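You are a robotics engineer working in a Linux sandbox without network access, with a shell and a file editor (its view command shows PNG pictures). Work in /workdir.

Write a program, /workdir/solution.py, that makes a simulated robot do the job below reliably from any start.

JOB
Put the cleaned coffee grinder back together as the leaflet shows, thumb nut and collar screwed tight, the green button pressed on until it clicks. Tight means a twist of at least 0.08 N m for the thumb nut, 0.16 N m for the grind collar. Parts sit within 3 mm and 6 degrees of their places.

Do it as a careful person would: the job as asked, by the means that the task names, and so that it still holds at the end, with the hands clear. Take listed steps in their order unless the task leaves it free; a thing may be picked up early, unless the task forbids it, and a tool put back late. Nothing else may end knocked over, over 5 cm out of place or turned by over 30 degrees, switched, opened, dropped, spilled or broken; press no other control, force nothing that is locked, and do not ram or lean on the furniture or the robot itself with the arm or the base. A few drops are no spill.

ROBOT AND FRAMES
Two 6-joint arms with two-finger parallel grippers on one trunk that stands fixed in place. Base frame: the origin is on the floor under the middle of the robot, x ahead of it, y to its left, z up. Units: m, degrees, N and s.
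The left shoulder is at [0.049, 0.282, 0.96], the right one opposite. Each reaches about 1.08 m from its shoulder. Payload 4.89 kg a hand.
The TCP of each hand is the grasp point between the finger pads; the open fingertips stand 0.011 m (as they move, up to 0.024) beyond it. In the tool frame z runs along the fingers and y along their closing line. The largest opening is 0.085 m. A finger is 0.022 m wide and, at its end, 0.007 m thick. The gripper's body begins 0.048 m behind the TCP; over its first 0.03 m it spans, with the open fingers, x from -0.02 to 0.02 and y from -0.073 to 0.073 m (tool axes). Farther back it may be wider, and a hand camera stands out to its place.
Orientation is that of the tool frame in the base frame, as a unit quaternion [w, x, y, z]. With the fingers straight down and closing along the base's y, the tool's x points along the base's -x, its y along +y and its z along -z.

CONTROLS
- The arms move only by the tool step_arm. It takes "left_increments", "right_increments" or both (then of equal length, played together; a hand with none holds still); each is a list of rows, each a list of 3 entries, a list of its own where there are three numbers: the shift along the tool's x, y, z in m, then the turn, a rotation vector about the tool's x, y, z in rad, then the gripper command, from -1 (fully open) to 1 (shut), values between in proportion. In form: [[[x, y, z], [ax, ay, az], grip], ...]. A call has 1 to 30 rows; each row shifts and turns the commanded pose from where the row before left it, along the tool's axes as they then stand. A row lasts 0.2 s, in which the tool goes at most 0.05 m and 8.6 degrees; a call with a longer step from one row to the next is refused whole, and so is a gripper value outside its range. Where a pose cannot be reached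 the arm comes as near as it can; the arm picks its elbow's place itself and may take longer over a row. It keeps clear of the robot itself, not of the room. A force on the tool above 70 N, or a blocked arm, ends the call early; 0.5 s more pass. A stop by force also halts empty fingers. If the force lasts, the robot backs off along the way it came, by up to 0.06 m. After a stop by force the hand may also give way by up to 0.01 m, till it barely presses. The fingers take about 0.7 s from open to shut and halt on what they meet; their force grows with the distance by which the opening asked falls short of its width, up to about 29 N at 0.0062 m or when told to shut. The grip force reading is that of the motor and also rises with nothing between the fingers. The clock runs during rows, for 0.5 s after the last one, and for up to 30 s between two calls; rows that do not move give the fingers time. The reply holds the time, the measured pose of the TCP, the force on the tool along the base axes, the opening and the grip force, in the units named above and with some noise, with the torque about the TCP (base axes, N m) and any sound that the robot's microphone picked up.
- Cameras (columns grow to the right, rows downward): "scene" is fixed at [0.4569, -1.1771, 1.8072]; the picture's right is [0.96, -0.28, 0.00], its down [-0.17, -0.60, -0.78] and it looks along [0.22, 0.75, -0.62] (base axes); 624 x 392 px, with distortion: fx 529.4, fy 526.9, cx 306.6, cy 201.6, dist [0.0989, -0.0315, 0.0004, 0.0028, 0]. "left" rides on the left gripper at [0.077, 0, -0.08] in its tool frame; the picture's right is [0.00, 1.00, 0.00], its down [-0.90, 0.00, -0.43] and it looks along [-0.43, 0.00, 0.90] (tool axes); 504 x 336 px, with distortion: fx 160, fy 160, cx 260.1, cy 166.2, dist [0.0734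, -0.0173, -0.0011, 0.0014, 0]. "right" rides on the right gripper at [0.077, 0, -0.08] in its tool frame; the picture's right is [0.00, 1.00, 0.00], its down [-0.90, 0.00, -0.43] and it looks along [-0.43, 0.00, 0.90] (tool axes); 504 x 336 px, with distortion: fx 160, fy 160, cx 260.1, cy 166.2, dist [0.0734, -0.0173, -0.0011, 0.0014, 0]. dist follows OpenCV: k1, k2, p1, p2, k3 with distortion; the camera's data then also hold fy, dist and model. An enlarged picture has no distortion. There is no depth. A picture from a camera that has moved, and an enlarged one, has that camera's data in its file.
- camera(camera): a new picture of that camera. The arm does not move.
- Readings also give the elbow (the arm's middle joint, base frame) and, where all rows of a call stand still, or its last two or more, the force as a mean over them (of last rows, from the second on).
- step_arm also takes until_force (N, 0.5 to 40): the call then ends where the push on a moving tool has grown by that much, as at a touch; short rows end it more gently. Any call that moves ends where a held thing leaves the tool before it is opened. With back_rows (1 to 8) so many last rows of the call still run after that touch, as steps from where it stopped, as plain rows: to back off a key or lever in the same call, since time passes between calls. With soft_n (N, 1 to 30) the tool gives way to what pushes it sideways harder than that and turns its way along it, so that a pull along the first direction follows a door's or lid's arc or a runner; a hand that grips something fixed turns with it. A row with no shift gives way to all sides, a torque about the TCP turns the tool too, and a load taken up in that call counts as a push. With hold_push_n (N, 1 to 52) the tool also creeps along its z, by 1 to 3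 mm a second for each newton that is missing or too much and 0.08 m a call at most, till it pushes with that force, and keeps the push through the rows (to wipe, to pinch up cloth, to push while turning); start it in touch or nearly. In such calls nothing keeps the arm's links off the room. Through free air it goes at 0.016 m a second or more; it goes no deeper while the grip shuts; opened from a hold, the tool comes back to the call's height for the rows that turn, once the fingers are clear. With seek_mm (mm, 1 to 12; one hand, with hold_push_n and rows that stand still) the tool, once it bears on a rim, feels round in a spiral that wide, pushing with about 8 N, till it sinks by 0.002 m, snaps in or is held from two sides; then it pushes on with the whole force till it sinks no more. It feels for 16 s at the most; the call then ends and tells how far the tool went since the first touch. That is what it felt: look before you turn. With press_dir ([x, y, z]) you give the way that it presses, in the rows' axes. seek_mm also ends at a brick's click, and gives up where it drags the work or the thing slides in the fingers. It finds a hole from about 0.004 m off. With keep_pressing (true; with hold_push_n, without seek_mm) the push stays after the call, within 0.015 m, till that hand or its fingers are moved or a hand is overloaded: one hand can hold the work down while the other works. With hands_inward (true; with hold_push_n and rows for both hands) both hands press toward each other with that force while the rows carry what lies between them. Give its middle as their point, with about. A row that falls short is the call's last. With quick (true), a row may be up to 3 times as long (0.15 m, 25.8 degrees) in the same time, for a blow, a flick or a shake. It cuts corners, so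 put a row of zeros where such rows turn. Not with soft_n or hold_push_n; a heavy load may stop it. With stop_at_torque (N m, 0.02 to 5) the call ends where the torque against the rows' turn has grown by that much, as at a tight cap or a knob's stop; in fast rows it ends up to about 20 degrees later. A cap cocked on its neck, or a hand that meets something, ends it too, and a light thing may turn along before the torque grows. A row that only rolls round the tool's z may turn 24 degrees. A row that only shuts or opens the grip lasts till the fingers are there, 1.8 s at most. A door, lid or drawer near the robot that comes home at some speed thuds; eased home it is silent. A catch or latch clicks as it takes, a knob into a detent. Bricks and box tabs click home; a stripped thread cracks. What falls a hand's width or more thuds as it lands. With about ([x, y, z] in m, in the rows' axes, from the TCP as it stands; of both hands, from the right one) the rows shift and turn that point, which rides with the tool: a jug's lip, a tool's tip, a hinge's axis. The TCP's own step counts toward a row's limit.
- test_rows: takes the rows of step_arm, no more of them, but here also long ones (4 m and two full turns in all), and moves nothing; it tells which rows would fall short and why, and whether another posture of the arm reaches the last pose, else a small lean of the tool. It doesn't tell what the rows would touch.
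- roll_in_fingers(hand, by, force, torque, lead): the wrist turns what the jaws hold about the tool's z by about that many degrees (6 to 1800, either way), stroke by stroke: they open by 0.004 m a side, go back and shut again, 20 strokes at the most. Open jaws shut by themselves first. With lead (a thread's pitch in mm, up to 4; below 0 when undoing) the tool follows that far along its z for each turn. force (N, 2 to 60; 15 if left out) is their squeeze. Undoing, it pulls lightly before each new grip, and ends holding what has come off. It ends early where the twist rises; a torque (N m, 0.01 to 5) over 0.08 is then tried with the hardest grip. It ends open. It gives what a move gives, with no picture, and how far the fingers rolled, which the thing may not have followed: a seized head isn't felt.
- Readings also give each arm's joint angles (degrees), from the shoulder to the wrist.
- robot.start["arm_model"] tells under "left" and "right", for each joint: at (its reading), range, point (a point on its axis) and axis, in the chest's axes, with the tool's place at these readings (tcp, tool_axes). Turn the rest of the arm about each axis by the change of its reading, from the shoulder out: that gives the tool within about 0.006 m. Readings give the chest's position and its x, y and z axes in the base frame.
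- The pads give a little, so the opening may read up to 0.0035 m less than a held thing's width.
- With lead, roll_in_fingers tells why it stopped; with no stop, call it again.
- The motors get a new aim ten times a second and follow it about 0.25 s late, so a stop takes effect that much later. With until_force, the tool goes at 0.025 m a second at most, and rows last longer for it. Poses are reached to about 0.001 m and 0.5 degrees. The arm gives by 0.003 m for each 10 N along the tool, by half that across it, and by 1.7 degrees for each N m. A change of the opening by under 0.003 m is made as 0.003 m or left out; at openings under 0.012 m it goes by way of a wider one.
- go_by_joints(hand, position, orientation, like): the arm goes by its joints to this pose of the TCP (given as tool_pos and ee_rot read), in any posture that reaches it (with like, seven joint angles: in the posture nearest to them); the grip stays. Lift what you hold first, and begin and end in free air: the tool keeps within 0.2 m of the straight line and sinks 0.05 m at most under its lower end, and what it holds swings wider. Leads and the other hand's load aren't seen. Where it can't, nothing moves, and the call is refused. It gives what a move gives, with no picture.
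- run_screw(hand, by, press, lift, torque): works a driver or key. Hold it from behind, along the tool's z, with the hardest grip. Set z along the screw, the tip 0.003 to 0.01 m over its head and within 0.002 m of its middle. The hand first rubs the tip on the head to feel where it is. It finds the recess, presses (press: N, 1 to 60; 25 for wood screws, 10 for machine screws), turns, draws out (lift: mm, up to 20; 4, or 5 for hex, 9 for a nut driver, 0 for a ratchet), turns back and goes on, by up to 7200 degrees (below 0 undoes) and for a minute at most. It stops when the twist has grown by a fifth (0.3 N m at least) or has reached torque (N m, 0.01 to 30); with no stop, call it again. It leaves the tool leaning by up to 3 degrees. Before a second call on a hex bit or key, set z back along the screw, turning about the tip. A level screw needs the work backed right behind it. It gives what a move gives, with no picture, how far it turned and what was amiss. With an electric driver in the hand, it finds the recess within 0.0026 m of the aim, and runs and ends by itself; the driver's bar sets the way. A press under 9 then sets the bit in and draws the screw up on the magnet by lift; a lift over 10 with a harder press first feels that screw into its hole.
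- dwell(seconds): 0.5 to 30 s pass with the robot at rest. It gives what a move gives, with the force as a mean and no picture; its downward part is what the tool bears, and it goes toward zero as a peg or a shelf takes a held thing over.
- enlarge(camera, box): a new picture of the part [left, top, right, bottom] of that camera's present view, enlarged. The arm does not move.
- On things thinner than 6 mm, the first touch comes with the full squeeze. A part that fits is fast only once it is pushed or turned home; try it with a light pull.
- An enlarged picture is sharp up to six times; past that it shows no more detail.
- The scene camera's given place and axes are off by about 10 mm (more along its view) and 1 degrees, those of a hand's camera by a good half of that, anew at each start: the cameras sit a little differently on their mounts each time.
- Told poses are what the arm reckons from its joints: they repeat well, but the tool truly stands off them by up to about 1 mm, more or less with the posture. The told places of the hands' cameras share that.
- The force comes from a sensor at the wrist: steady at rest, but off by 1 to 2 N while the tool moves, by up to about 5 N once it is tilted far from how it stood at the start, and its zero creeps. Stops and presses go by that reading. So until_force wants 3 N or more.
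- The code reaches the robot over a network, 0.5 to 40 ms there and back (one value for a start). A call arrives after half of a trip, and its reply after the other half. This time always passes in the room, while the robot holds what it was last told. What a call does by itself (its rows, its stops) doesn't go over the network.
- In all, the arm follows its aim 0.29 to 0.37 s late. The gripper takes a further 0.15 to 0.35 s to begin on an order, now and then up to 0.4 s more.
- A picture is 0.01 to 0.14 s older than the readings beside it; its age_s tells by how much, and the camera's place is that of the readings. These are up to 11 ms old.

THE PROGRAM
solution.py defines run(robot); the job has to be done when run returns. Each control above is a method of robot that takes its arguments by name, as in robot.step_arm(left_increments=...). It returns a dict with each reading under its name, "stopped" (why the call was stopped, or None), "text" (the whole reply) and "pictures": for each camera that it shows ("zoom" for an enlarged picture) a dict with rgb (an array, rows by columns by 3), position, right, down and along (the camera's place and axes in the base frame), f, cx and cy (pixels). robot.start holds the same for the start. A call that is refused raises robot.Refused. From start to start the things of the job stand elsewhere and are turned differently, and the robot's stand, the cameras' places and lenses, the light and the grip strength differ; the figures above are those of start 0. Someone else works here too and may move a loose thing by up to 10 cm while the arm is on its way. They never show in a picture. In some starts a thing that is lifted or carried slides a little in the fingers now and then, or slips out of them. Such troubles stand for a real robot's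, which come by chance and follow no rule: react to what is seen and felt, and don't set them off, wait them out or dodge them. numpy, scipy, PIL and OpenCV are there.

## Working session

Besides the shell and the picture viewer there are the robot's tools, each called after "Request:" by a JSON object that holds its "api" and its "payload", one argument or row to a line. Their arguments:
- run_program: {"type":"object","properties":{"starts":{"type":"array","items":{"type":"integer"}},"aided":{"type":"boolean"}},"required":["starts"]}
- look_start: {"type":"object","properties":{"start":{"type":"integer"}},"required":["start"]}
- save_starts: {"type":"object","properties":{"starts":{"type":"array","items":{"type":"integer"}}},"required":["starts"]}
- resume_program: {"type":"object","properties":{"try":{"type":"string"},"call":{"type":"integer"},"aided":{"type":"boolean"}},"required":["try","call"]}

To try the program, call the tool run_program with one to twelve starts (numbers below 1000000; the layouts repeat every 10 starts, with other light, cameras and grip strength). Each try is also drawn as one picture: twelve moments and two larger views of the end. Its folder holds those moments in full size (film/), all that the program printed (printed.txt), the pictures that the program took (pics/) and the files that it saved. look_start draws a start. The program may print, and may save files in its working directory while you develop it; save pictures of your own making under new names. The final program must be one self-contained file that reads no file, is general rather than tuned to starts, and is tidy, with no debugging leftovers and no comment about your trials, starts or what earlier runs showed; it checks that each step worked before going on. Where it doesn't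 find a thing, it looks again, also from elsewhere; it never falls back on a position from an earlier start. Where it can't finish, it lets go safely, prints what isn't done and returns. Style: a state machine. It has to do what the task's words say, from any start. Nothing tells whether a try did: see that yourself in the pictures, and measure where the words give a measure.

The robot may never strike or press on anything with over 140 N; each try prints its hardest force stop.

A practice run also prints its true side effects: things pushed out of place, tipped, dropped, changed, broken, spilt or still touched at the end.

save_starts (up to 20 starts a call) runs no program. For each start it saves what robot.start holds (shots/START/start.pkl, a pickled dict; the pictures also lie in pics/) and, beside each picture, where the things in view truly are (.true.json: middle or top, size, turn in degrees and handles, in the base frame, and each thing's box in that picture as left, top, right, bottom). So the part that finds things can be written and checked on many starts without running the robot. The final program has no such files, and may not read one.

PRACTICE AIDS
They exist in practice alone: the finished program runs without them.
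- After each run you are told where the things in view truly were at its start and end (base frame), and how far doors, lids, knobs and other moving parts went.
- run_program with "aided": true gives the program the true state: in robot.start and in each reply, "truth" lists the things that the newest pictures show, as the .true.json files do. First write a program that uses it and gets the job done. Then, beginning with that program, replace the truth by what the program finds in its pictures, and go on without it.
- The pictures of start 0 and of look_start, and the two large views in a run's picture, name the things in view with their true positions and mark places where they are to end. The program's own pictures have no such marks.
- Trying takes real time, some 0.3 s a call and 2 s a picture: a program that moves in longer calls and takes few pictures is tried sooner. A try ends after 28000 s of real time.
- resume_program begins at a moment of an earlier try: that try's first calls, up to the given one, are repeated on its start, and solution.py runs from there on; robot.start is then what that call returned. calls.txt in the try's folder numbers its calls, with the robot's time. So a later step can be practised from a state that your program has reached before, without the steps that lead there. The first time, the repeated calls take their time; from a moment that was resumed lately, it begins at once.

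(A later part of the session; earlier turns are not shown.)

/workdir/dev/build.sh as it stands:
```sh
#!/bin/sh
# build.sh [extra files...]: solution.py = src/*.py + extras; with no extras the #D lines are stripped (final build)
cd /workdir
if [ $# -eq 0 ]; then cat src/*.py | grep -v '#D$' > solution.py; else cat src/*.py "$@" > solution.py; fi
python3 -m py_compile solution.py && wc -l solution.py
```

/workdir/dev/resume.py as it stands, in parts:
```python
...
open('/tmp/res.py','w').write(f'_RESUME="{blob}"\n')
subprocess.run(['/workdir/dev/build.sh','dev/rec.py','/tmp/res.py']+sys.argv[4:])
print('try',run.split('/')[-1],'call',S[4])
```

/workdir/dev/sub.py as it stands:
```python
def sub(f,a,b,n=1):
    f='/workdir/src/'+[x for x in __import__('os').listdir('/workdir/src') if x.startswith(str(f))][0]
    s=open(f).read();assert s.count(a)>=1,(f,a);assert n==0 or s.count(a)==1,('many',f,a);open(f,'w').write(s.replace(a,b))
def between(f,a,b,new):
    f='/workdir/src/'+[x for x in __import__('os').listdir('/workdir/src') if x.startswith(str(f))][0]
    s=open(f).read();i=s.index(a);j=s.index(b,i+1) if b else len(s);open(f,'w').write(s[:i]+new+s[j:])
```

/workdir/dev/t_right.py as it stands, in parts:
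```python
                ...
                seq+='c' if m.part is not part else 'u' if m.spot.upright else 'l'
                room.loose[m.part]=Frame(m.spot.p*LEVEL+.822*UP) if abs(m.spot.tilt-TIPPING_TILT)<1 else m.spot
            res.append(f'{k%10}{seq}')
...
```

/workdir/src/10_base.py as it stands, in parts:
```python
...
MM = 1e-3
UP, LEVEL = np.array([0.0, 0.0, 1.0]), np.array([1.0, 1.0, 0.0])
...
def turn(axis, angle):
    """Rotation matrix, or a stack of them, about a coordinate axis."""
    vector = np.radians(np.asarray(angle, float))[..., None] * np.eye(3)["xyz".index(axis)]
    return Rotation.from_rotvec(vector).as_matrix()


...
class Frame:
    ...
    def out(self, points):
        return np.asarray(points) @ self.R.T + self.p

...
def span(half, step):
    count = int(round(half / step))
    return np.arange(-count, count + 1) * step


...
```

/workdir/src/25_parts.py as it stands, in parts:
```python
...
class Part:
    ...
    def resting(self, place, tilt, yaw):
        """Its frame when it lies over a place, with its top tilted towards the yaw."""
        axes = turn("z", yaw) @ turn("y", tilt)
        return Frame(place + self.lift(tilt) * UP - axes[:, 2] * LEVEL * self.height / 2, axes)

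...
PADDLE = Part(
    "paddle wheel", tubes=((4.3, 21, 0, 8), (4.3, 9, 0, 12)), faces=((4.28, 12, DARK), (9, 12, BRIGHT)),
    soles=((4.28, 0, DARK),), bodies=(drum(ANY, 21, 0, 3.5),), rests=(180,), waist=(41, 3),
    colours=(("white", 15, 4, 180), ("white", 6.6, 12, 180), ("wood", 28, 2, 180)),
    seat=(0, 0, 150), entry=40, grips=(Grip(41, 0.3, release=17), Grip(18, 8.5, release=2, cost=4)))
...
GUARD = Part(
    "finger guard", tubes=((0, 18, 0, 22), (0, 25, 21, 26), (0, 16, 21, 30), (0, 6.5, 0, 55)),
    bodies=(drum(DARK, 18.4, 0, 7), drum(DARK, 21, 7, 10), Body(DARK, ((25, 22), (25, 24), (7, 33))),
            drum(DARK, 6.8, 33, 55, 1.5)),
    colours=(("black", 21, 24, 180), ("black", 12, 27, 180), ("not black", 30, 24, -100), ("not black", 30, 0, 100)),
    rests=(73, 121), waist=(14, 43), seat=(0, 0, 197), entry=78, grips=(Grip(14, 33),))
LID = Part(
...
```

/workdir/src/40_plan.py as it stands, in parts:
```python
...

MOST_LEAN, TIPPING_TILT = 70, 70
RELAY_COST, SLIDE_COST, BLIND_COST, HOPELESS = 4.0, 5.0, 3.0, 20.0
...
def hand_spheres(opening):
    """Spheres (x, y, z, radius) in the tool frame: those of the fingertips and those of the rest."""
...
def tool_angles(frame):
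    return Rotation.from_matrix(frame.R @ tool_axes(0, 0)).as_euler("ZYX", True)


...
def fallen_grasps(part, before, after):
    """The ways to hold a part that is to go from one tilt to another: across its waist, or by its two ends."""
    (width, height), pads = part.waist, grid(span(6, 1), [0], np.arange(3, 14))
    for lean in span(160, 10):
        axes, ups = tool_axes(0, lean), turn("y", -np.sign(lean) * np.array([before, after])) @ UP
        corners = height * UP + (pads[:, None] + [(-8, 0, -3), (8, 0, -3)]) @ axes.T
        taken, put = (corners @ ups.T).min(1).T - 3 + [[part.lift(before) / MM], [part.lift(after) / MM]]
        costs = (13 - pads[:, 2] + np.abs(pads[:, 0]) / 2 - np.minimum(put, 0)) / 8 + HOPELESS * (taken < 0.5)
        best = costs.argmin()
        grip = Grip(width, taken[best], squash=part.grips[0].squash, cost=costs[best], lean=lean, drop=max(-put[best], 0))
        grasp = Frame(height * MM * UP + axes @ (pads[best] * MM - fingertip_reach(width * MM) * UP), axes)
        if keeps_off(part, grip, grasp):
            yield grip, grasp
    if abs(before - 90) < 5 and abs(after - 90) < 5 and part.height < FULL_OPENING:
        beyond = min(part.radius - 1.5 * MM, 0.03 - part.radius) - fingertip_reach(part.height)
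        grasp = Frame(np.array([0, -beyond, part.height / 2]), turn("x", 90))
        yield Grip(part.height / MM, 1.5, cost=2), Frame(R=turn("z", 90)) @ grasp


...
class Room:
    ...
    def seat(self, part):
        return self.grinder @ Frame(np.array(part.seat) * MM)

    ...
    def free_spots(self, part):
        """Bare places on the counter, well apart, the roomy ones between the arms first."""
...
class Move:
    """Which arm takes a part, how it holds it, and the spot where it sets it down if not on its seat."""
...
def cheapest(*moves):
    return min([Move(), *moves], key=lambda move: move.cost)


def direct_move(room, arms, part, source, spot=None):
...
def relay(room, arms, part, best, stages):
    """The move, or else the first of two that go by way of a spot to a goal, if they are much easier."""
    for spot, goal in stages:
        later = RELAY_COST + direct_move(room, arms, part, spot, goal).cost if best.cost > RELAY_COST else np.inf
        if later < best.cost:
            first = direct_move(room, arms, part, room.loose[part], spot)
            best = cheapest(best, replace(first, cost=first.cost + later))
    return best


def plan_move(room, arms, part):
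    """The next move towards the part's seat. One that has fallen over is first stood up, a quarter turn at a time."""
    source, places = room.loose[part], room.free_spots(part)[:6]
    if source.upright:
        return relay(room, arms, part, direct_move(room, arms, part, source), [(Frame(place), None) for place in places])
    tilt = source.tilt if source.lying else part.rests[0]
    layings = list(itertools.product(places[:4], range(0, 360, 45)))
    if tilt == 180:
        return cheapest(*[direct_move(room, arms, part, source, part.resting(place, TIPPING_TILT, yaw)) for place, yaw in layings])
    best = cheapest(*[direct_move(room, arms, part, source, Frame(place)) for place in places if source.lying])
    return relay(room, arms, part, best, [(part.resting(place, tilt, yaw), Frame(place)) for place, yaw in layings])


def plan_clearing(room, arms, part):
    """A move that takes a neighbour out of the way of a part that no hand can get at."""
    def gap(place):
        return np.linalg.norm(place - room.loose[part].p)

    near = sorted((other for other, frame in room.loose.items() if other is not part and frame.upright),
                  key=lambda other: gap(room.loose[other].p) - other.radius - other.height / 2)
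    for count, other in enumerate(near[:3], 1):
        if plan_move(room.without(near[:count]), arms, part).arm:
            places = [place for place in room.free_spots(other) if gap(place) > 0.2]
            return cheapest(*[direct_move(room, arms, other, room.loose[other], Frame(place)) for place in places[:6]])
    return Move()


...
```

```bash
kill -- -$(cat /tmp/bash_jobs.1000/90379cf5ab2f/pid); tail -n +11 /tmp/a.txt; cd /workdir; dev/py <<'E'
for part,b,a in ((PADDLE,180,70),(PADDLE,180,76),(GUARD,121,0),(GUARD,121,73),(GUARD,73,0)):
    print(part.name,b,a)
    for g,T in fallen_grasps(part,b,a):
        o=[]
        for t in (b,a):
            F=part.resting(0*UP,t,0);F=min([F@Frame(R=turn('z',s))@T for s in (0,180)],key=lambda f:f.R[2,2])
            tips,rest=hand_spheres(g.wide);o+=[round(tool_angles(F)[1])]+[round(float((F.out(s[:,:3])[:,2]-s[:,3]).min()/MM),1) for s in (tips,rest)]
        if max(abs(o[0]),abs(o[3]))<=72: print('  ',g.lean,round(g.cost,1),o)
E
```

```text
gasket 180 fail 1/10 0l 1l 2cl 3l 4l 5X(1.02,-0.06,w6,g17,l35) 6l 7l 8l 9l 40
paddle wheel 180 70
   -140 1.0 [-40, 2.7, 19.6, 70, 3.4, -6.3]
   -130 0.9 [-50, 2.0, -3.3, 60, 3.6, 13.0]
   -120 0.8 [-60, 1.8, -26.3, 50, 4.0, 23.1]
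   -110 0.4 [-70, 1.2, -49.2, 40, 2.9, 26.7]
   -70 0.0 [-70, -10.2, -123.3, 0, 10.2, 41.5]
   -60 0.0 [-60, -13.3, -136.5, -10, 9.0, 39.9]
   -50 0.0 [-50, -15.9, -166.4, -20, 7.9, 37.5]
   -40 0.0 [-40, -17.9, -192.2, -30, 7.2, 34.3]
   -30 0.0 [-30, -19.1, -213.1, -40, 6.7, 23.7]
   -20 0.0 [-20, -19.6, -228.5, -50, 6.6, 1.3]
   -10 0.0 [-10, -19.3, -237.9, -60, 6.8, -21.2]
   0 0.0 [0, -18.3, -241.1, 70, 7.3, -2.4]
   10 0.0 [10, -19.3, -237.9, 60, 6.8, 16.2]
   20 0.0 [20, -19.6, -228.5, 50, 6.6, 25.7]
   30 0.0 [30, -19.1, -213.1, 40, 6.7, 30.5]
   40 0.0 [40, -17.9, -192.2, 30, 7.2, 34.3]
   50 0.0 [50, -15.9, -166.4, 20, 7.9, 37.5]
   60 0.0 [60, -13.3, -136.5, 10, 9.0, 39.9]
   70 0.0 [70, -10.2, -103.5, 0, 10.2, 41.5]
   110 0.4 [70, 1.2, -8.5, -40, 2.9, 19.9]
   120 0.8 [60, 1.8, 11.1, -50, 4.0, -1.4]
   130 0.9 [50, 2.0, 21.2, -60, 3.6, -24.4]
   140 1.0 [40, 2.7, 26.5, -70, 3.4, -47.0]
paddle wheel 180 76
   -140 1.0 [-40, 2.7, 19.6, 64, 4.1, 5.9]
   -130 0.9 [-50, 2.0, -3.3, 54, 4.5, 21.1]
   -120 0.8 [-60, 1.8, -26.3, 44, 5.0, 27.2]
   -110 0.4 [-70, 1.2, -49.2, 34, 4.0, 29.9]
   -70 0.0 [-70, -10.2, -123.3, -6, 9.8, 41.0]
   -60 0.0 [-60, -13.3, -136.5, -16, 8.6, 38.9]
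   -50 0.0 [-50, -15.9, -166.4, -26, 7.8, 36.0]
   -40 0.0 [-40, -17.9, -192.2, -36, 7.2, 32.5]
   -30 0.0 [-30, -19.1, -213.1, -46, 7.0, 10.6]
   -20 0.0 [-20, -19.6, -228.5, -56, 7.0, -11.9]
   -10 0.0 [-10, -19.3, -237.9, -66, 7.4, -34.1]
   10 0.0 [10, -19.3, -237.9, 66, 7.4, 5.4]
   20 0.0 [20, -19.6, -228.5, 56, 7.0, 22.4]
   30 0.0 [30, -19.1, -213.1, 46, 7.0, 28.4]
   40 0.0 [40, -17.9, -192.2, 36, 7.2, 32.5]
   50 0.0 [50, -15.9, -166.4, 26, 7.8, 36.0]
   60 0.0 [60, -13.3, -136.5, 16, 8.6, 38.9]
   70 0.0 [70, -10.2, -103.5, 6, 9.8, 41.0]
   110 0.4 [70, 1.2, -8.5, -34, 4.0, 29.9]
   120 0.8 [60, 1.8, 11.1, -44, 5.0, 13.1]
   130 0.9 [50, 2.0, 21.2, -54, 4.5, -9.9]
   140 1.0 [40, 2.7, 26.5, -64, 4.1, -32.9]
finger guard 121 0
   -70 0.4 [-51, 0.9, -4.2, 70, 23.2, 14.9]
   -60 0.3 [-61, 1.1, -27.3, 60, 23.7, 35.1]
   -50 0.2 [-71, 0.5, -50.8, 50, 25.2, 44.4]
   -10 0.0 [-69, -7.1, -122.5, 10, 29.2, 60.1]
   0 0.0 [59, -9.9, -138.0, 0, 30.4, 61.7]
   10 0.0 [69, -7.1, -105.0, -10, 29.2, 60.1]
   50 0.2 [71, 0.5, -9.9, -50, 25.2, 22.4]
   60 0.3 [61, 1.1, 10.5, -60, 23.7, -2.4]
   70 0.4 [51, 0.9, 19.4, -70, 23.2, -25.8]
finger guard 121 73
   -100 0.6 [-21, 0.9, 30.3, 27, 18.5, 46.5]
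   -90 0.6 [-31, 1.1, 27.9, 17, 16.3, 46.3]
   -80 0.5 [-41, 0.7, 18.5, 7, 17.4, 48.6]
   -70 0.4 [-51, 0.9, -4.2, -3, 17.9, 49.3]
   -60 0.3 [-61, 1.1, -27.3, -13, 17.6, 48.2]
   -50 0.2 [-71, 0.5, -50.8, -23, 16.8, 45.7]
   -10 0.0 [-69, -7.1, -122.5, -63, 15.9, -17.2]
   10 0.0 [69, -7.1, -105.0, 63, 15.9, 21.3]
   50 0.2 [71, 0.5, -9.9, 23, 16.8, 45.7]
   60 0.3 [61, 1.1, 10.5, 13, 17.6, 48.2]
   70 0.4 [51, 0.9, 19.4, 3, 17.9, 49.3]
   80 0.5 [41, 0.7, 24.2, -7, 17.4, 48.6]
   90 0.6 [31, 0.9, 27.7, -17, 17.8, 47.9]
   100 0.6 [21, 0.9, 30.3, -27, 18.5, 46.5]
finger guard 73 0
   -70 0.0 [-3, 17.6, 48.9, 70, 28.9, 20.5]
   -60 0.0 [-13, 16.5, 47.1, 60, 28.0, 39.4]
   -50 0.0 [-23, 15.6, 44.6, 50, 27.5, 46.7]
   -40 0.0 [-33, 15.1, 41.4, 40, 27.4, 51.2]
   -30 0.0 [-43, 15.0, 28.3, 30, 27.6, 54.8]
   -20 0.0 [-53, 15.3, 5.5, 20, 28.2, 57.8]
   -10 0.0 [-63, 15.9, -17.2, 10, 29.2, 60.1]
   10 0.0 [63, 15.9, 21.3, -10, 29.2, 60.1]
   20 0.0 [53, 15.3, 32.5, -20, 28.2, 57.8]
   30 0.0 [43, 15.0, 37.7, -30, 27.6, 54.8]
   40 0.0 [33, 15.1, 41.4, -40, 27.4, 47.4]
   50 0.0 [23, 15.6, 44.6, -50, 27.5, 24.7]
   60 0.0 [13, 16.5, 47.1, -60, 28.0, 2.0]
   70 0.0 [3, 17.6, 48.9, -70, 28.9, -20.2]<sys>:0: UserWarning: Gimbal lock detected. Setting third angle to zero since it is not possible to uniquely determine all angles.
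```

```bash
cd /workdir && cat > /tmp/e.py <<'E'
import sys;sys.path.insert(0,'/workdir/dev')
from sub import *
sub(40,'MOST_LEAN, TIPPING_TILT = 70, 70','MOST_LEAN, MOST_TURN = 70, 108')
sub(40,'''    for lean in span(160, 10):
''','''    leans = np.arange(max(before, after) - MOST_LEAN + 2, min(before, after) + MOST_LEAN, 5 if before - after > 95 else 10).round()
    for lean in np.r_[leans, -leans]:
''')
between(40,'def plan_move','def plan_clearing','''def plan_move(room, arms, part):
    """The next move towards the part's seat. One that has fallen over is first turned so far that it ends standing."""
    source, places = room.loose[part], room.free_spots(part)[:6]
    if source.upright:
        return relay(room, arms, part, direct_move(room, arms, part, source), [(Frame(place), None) for place in places])
    best, short = Move(), max(source.tilt - MOST_TURN, 0)
    layings = list(itertools.product(places[:4], range(0, 360, 45)))
    if np.tan(np.radians(short)) < 2 * part.radius / part.height:
        spots = [part.resting(place, short, yaw) for place, yaw in layings] if short else map(Frame, places)
        best = cheapest(*[direct_move(room, arms, part, source, spot) for spot in spots])
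    tilt = source.tilt if source.lying else part.rests[0]
    return relay(room, arms, part, best, [(part.resting(place, tilt, yaw), part.resting(place, max(tilt - MOST_TURN, 0), yaw))
                                          for place, yaw in layings])


''')
sub(40,'''later = RELAY_COST + direct_move(room, arms, part, spot, goal).cost if best.cost > RELAY_COST else np.inf
        if later < best.cost:
            first = direct_move(room, arms, part, room.loose[part], spot)
            best = cheapest(best, replace(first, cost=first.cost + later))
''','''later = RELAY_COST + direct_move(room, arms, part, spot, goal).cost if best.cost > RELAY_COST else np.inf
        if later < best.cost - 0.5:
            first = direct_move(room, arms, part, room.loose[part], spot)
            best = cheapest(best, replace(first, cost=first.cost + later))
''')
sub(25,'rests=(73, 121)','rests=(121,)')
E
python3 /tmp/e.py; sed -i 's/abs(m.spot.tilt-TIPPING_TILT)<1/m.spot.tilt<80 and m.spot.tilt<room.loose[m.part].tilt-5/' dev/t_right.py; cd dev;  (timeout 500 python3 t_right.py fall 10 paddle hopper > /tmp/a.txt &  timeout 500 python3 t_right.py fall 10 guard gasket > /tmp/b.txt; wait); cat /tmp/a.txt /tmp/b.txt; cd ..; cat dev/resume.py; dev/build.sh dev/rec.py
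```

```text
paddle wheel 180 fail 0/10 0l 1l 2l 3ll 4ll 5l 6cl 7l 8l 9l 87
bean hopper 55 fail 0/10 0u 1u 2u 3u 4u 5u 6u 7u 8u 9u 6
bean hopper 90 fail 1/10 0u 1u 2u 3u 4u 5u 6u 7X(0.81,-0.27,w29,g10,l6) 8u 9u 17
gasket 180 fail 0/10 0l 1l 2l 3l 4l 5l 6l 7l 8l 9l 18
finger guard 121 fail 5/10 0X(1.00,0.25,w2,g24,l38) 1X(0.95,0.16,w10,g17,l36) 2u 3X(0.95,0.04,w9,g13,l31) 4X(0.75,0.38,w26,g11,l29) 5u 6u 7u 8X(0.78,0.37,w28,g15,l36) 9u 69
"""resume.py RUN STATE PART [extra.py...] : builds a solution that resumes at the last such state (or STATE = call number)"""
import sys,pickle,zlib,base64,subprocess,glob
run=glob.glob(f'/workdir/runs/{sys.argv[1]}*')[0];R=pickle.load(open(run+'/rec.pkl','rb'))
S=[s for s in R['saves'] if s[0]==sys.argv[2] and (sys.argv[3] in s[1] or sys.argv[3]==str(s[4]))][0]
blob=base64.b64encode(zlib.compress(pickle.dumps((R['start'],S[0],S[2],S[3],S[4])))).decode()
open('/tmp/res.py','w').write(f'_RESUME="{blob}"\n')
subprocess.run(['/workdir/dev/build.sh','dev/rec.py','/tmp/res.py']+sys.argv[4:])
print('try',run.split('/')[-1],'call',S[4])
2168 solution.py
```

```bash
cd /workdir && ls && ls dev && wc -l src/* && cat dev/build.sh && cat dev/resume.py && cat dev/rec.py
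```

```text
__pycache__
dev
keep
pics
runs
shots
solution.py
src
start0
ba1.py
ba2.py
ba3.py
ba4.py
ba5.py
base.py
build.sh
collect.py
lg
lib.py
mont.py
moves.py
off.py
pics.py
pp.py
py
rec.py
resume.py
stats.py
stitch.py
sub.py
t_app.py
t_cal.py
t_col.py
t_fall.py
t_fg.py
t_find.py
t_gr.py
t_loc.py
t_plan.py
t_right.py
t_search.py
t_shift.py
t_tight.py
t_touch.py
x_drop.py
x_gasket.py
   147 src/10_base.py
   129 src/20_solids.py
   230 src/25_parts.py
   182 src/30_vision.py
   194 src/35_find.py
   471 src/40_plan.py
   113 src/50_arm.py
   605 src/60_job.py
  2071 total
#!/bin/sh
# build.sh [extra files...]: solution.py = src/*.py + extras; with no extras the #D lines are stripped (final build)
cd /workdir
if [ $# -eq 0 ]; then cat src/*.py | grep -v '#D$' > solution.py; else cat src/*.py "$@" > solution.py; fi
python3 -m py_compile solution.py && wc -l solution.py
"""resume.py RUN STATE PART [extra.py...] : builds a solution that resumes at the last such state (or STATE = call number)"""
import sys,pickle,zlib,base64,subprocess,glob
run=glob.glob(f'/workdir/runs/{sys.argv[1]}*')[0];R=pickle.load(open(run+'/rec.pkl','rb'))
S=[s for s in R['saves'] if s[0]==sys.argv[2] and (sys.argv[3] in s[1] or sys.argv[3]==str(s[4]))][0]
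blob=base64.b64encode(zlib.compress(pickle.dumps((R['start'],S[0],S[2],S[3],S[4])))).decode()
open('/tmp/res.py','w').write(f'_RESUME="{blob}"\n')
subprocess.run(['/workdir/dev/build.sh','dev/rec.py','/tmp/res.py']+sys.argv[4:])
print('try',run.split('/')[-1],'call',S[4])


# ================= dev recorder (not in the final program)
import pickle as _pk, base64 as _b64, zlib as _zl, traceback as _tb, dataclasses as _dc, enum as _en, time as _tm
np.set_printoptions(precision=2, suppress=True, linewidth=170)
_NAMES = {'green button': 'start button'}
class _Rec:
    def __init__(s, robot):
        s._r = robot; s.start = robot.start; s.Refused = robot.Refused; s.n = 0; s.log = []; s.truth = {}; s.state = ''; s.t = 0
        for t in robot.start.get('truth', []): s.truth[t['name']] = t
    def __getattr__(s, name):
        f = getattr(s._r, name)
        def call(**k):
            o = f(**k); s.n += 1; s.t = o.get('time_s', s.t)
            for t in o.get('truth') or []: s.truth[t['name']] = t
            e = {a: b for a, b in o.items() if a != 'pictures'}
            for p in (o.get('pictures') or {}).values(): s.pic = e['pic'] = dict(p, rgb=cv2.imencode('.png', p['rgb'])[1])
            s.log.append(dict(n=s.n, call=name, args=k, reply=e, state=s.state))
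            if o['stopped']: print(f'   [{s.n}] stop:', o['stopped'].split(';')[0].replace('the force on the tool changed by as much as was asked','touch').replace('stopped in ','')[:200])
            for l in o['text'].split('\n'):
                if name not in ('enlarge', 'camera') and l and not l.startswith(('left', 'right', 'time_s', 'chest', 'stopped in', 'stops so far')): print(f'   [{s.n}] >>', l[:300])
            return o
        return call
def _dump(o):
    if isinstance(o, Part): return ('#P', o.name)
    if isinstance(o, Arm): return ('#A', o.side)
    if isinstance(o, _Rec): return ('#R',)
    if isinstance(o, _en.Enum): return ('#E', o.name)
    if type(o).__name__ in globals() and hasattr(o, '__dict__') and not isinstance(o, dict): return ('#O', type(o).__name__, _dump(vars(o)))
    if isinstance(o, dict): return ('#D', type(o), [(_dump(a), _dump(b)) for a, b in o.items()])
    if isinstance(o, (list, set, tuple)): return ('#L', type(o), [_dump(a) for a in o])
    return o
def _load(o, job):
    if isinstance(o, tuple) and o and isinstance(o[0], str) and o[0][:1] == '#':
        if o[0] == '#P': return [p for p in LEAFLET_ORDER if p.name == o[1]][0]
        if o[0] == '#A': return job.arms[o[1] == 'right']
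        if o[0] == '#R': return job.robot
        if o[0] == '#E': return State[o[1]]
        if o[0] == '#D': return o[1]({_load(a, job): _load(b, job) for a, b in o[2]})
        if o[0] == '#L': return o[1](_load(a, job) for a in o[2])
        x = Room() if o[1] == 'Room' else object.__new__(globals()[o[1]]); vars(x).update(_load(o[2], job)); return x
    return o
_RESUME = None
_STOP = None
_HOOK = None
def true_thing(job): return job.robot.truth.get(_NAMES.get(job.part.name, job.part.name), {})
def truth_of(job, part):
    t = job.robot.truth.get(_NAMES.get(part.name, part.name)); b = job.robot.truth.get('grinder body')
    if not t or not b: return ''
    R = turn('z', b['yaw'] - 90); G = Frame(np.r_[b['centre'][:2], .822] - .04 * R[:, 0], R)
    return f"truth xy {G.into(t['centre'])[:2] / MM} z {(np.array(t['foot_top_z']) - .822) / MM} tilt {t['tilt']} yaw {wrap(t['yaw'] - b['yaw']):.0f} body {b['centre'][:2]} {b['yaw']}"
def run(robot):
    global print
    import builtins, functools; logf = open('log.txt', 'w'); print = functools.partial(builtins.print, file=logf, flush=True)
    rec = _Rec(robot); saves = []; views = []
    state = None
    if _RESUME:
        start, state, data, arms, rec.n = _pk.loads(_zl.decompress(_b64.b64decode(_RESUME)))
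        rec.start = start
    job = Assembly(rec)
    if _RESUME:
        vars(job).update(_load(data, job))
        for arm, a in zip(job.arms, arms): vars(arm).update(_load(a, job))
    look, lih = Arm.look, Arm.look_in_hand
    def looking(arm, *a, f=look, **k):
        v = f(arm, *a, **k); cam = v.camera if f is look else arm.pose @ arm.mount
        views.append(dict(n=rec.n, pic=rec.pic, state=rec.state, side=arm.side, cam=(cam.p, cam.R), hand=f is lih, mount=(arm.mount.p, arm.mount.R), opening=arm.opening,
                          truth=dict(rec.truth), job=_dump({a: b for a, b in vars(job).items() if not callable(b)})))
        return v
    Arm.look = looking; Arm.look_in_hand = lambda arm, *a: looking(arm, *a, f=lih)
    init = View.__init__
    def wrapped(name, f):
        def g():
            part = job.part.name if job.part else ''
            rec.state = f'{name}:{part}'
            saves.append((name, part, _dump({a: b for a, b in vars(job).items() if not callable(b)}),
                          [_dump({a: b for a, b in vars(arm).items() if a != 'lens' and b is not rec.start}) for arm in job.arms], rec.n))
            if _STOP and _STOP(name, part): return None
            print(f'[{rec.n}] {name}', end=' ')
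            out = f()
            if name in ('check',): print('   ', truth_of(job, job.part))
            return out
        return g
    names = [s.name.lower() for s in State] if 'State' in globals() else 'survey plan approach grasp carry align seat release'.split()
    for name in names:
        if hasattr(job, name): setattr(job, name, wrapped(name, getattr(job, name)))
    try:
        if _HOOK: _HOOK(job)
        elif state: job.run(State[state.upper()] if 'State' in globals() else state)
        else: job.run()
    except Exception as e: _tb.print_exc(file=logf); builtins.print('EXC', rec.state, repr(e))
    finally:
        Arm.look = look; Arm.look_in_hand = lih
        start = {k: v for k, v in rec.start.items() if k != 'truth'}
        start['pictures'] = {k: dict(v, rgb=np.zeros_like(v['rgb'])) for k, v in start['pictures'].items()}
        _pk.dump(dict(start=start, saves=saves, log=rec.log, views=views), open('rec.pkl', 'wb'))
        builtins.print('last', rec.state, 'calls', rec.n, 'time', rec.t, 'cpu', round(_tm.process_time()))
```

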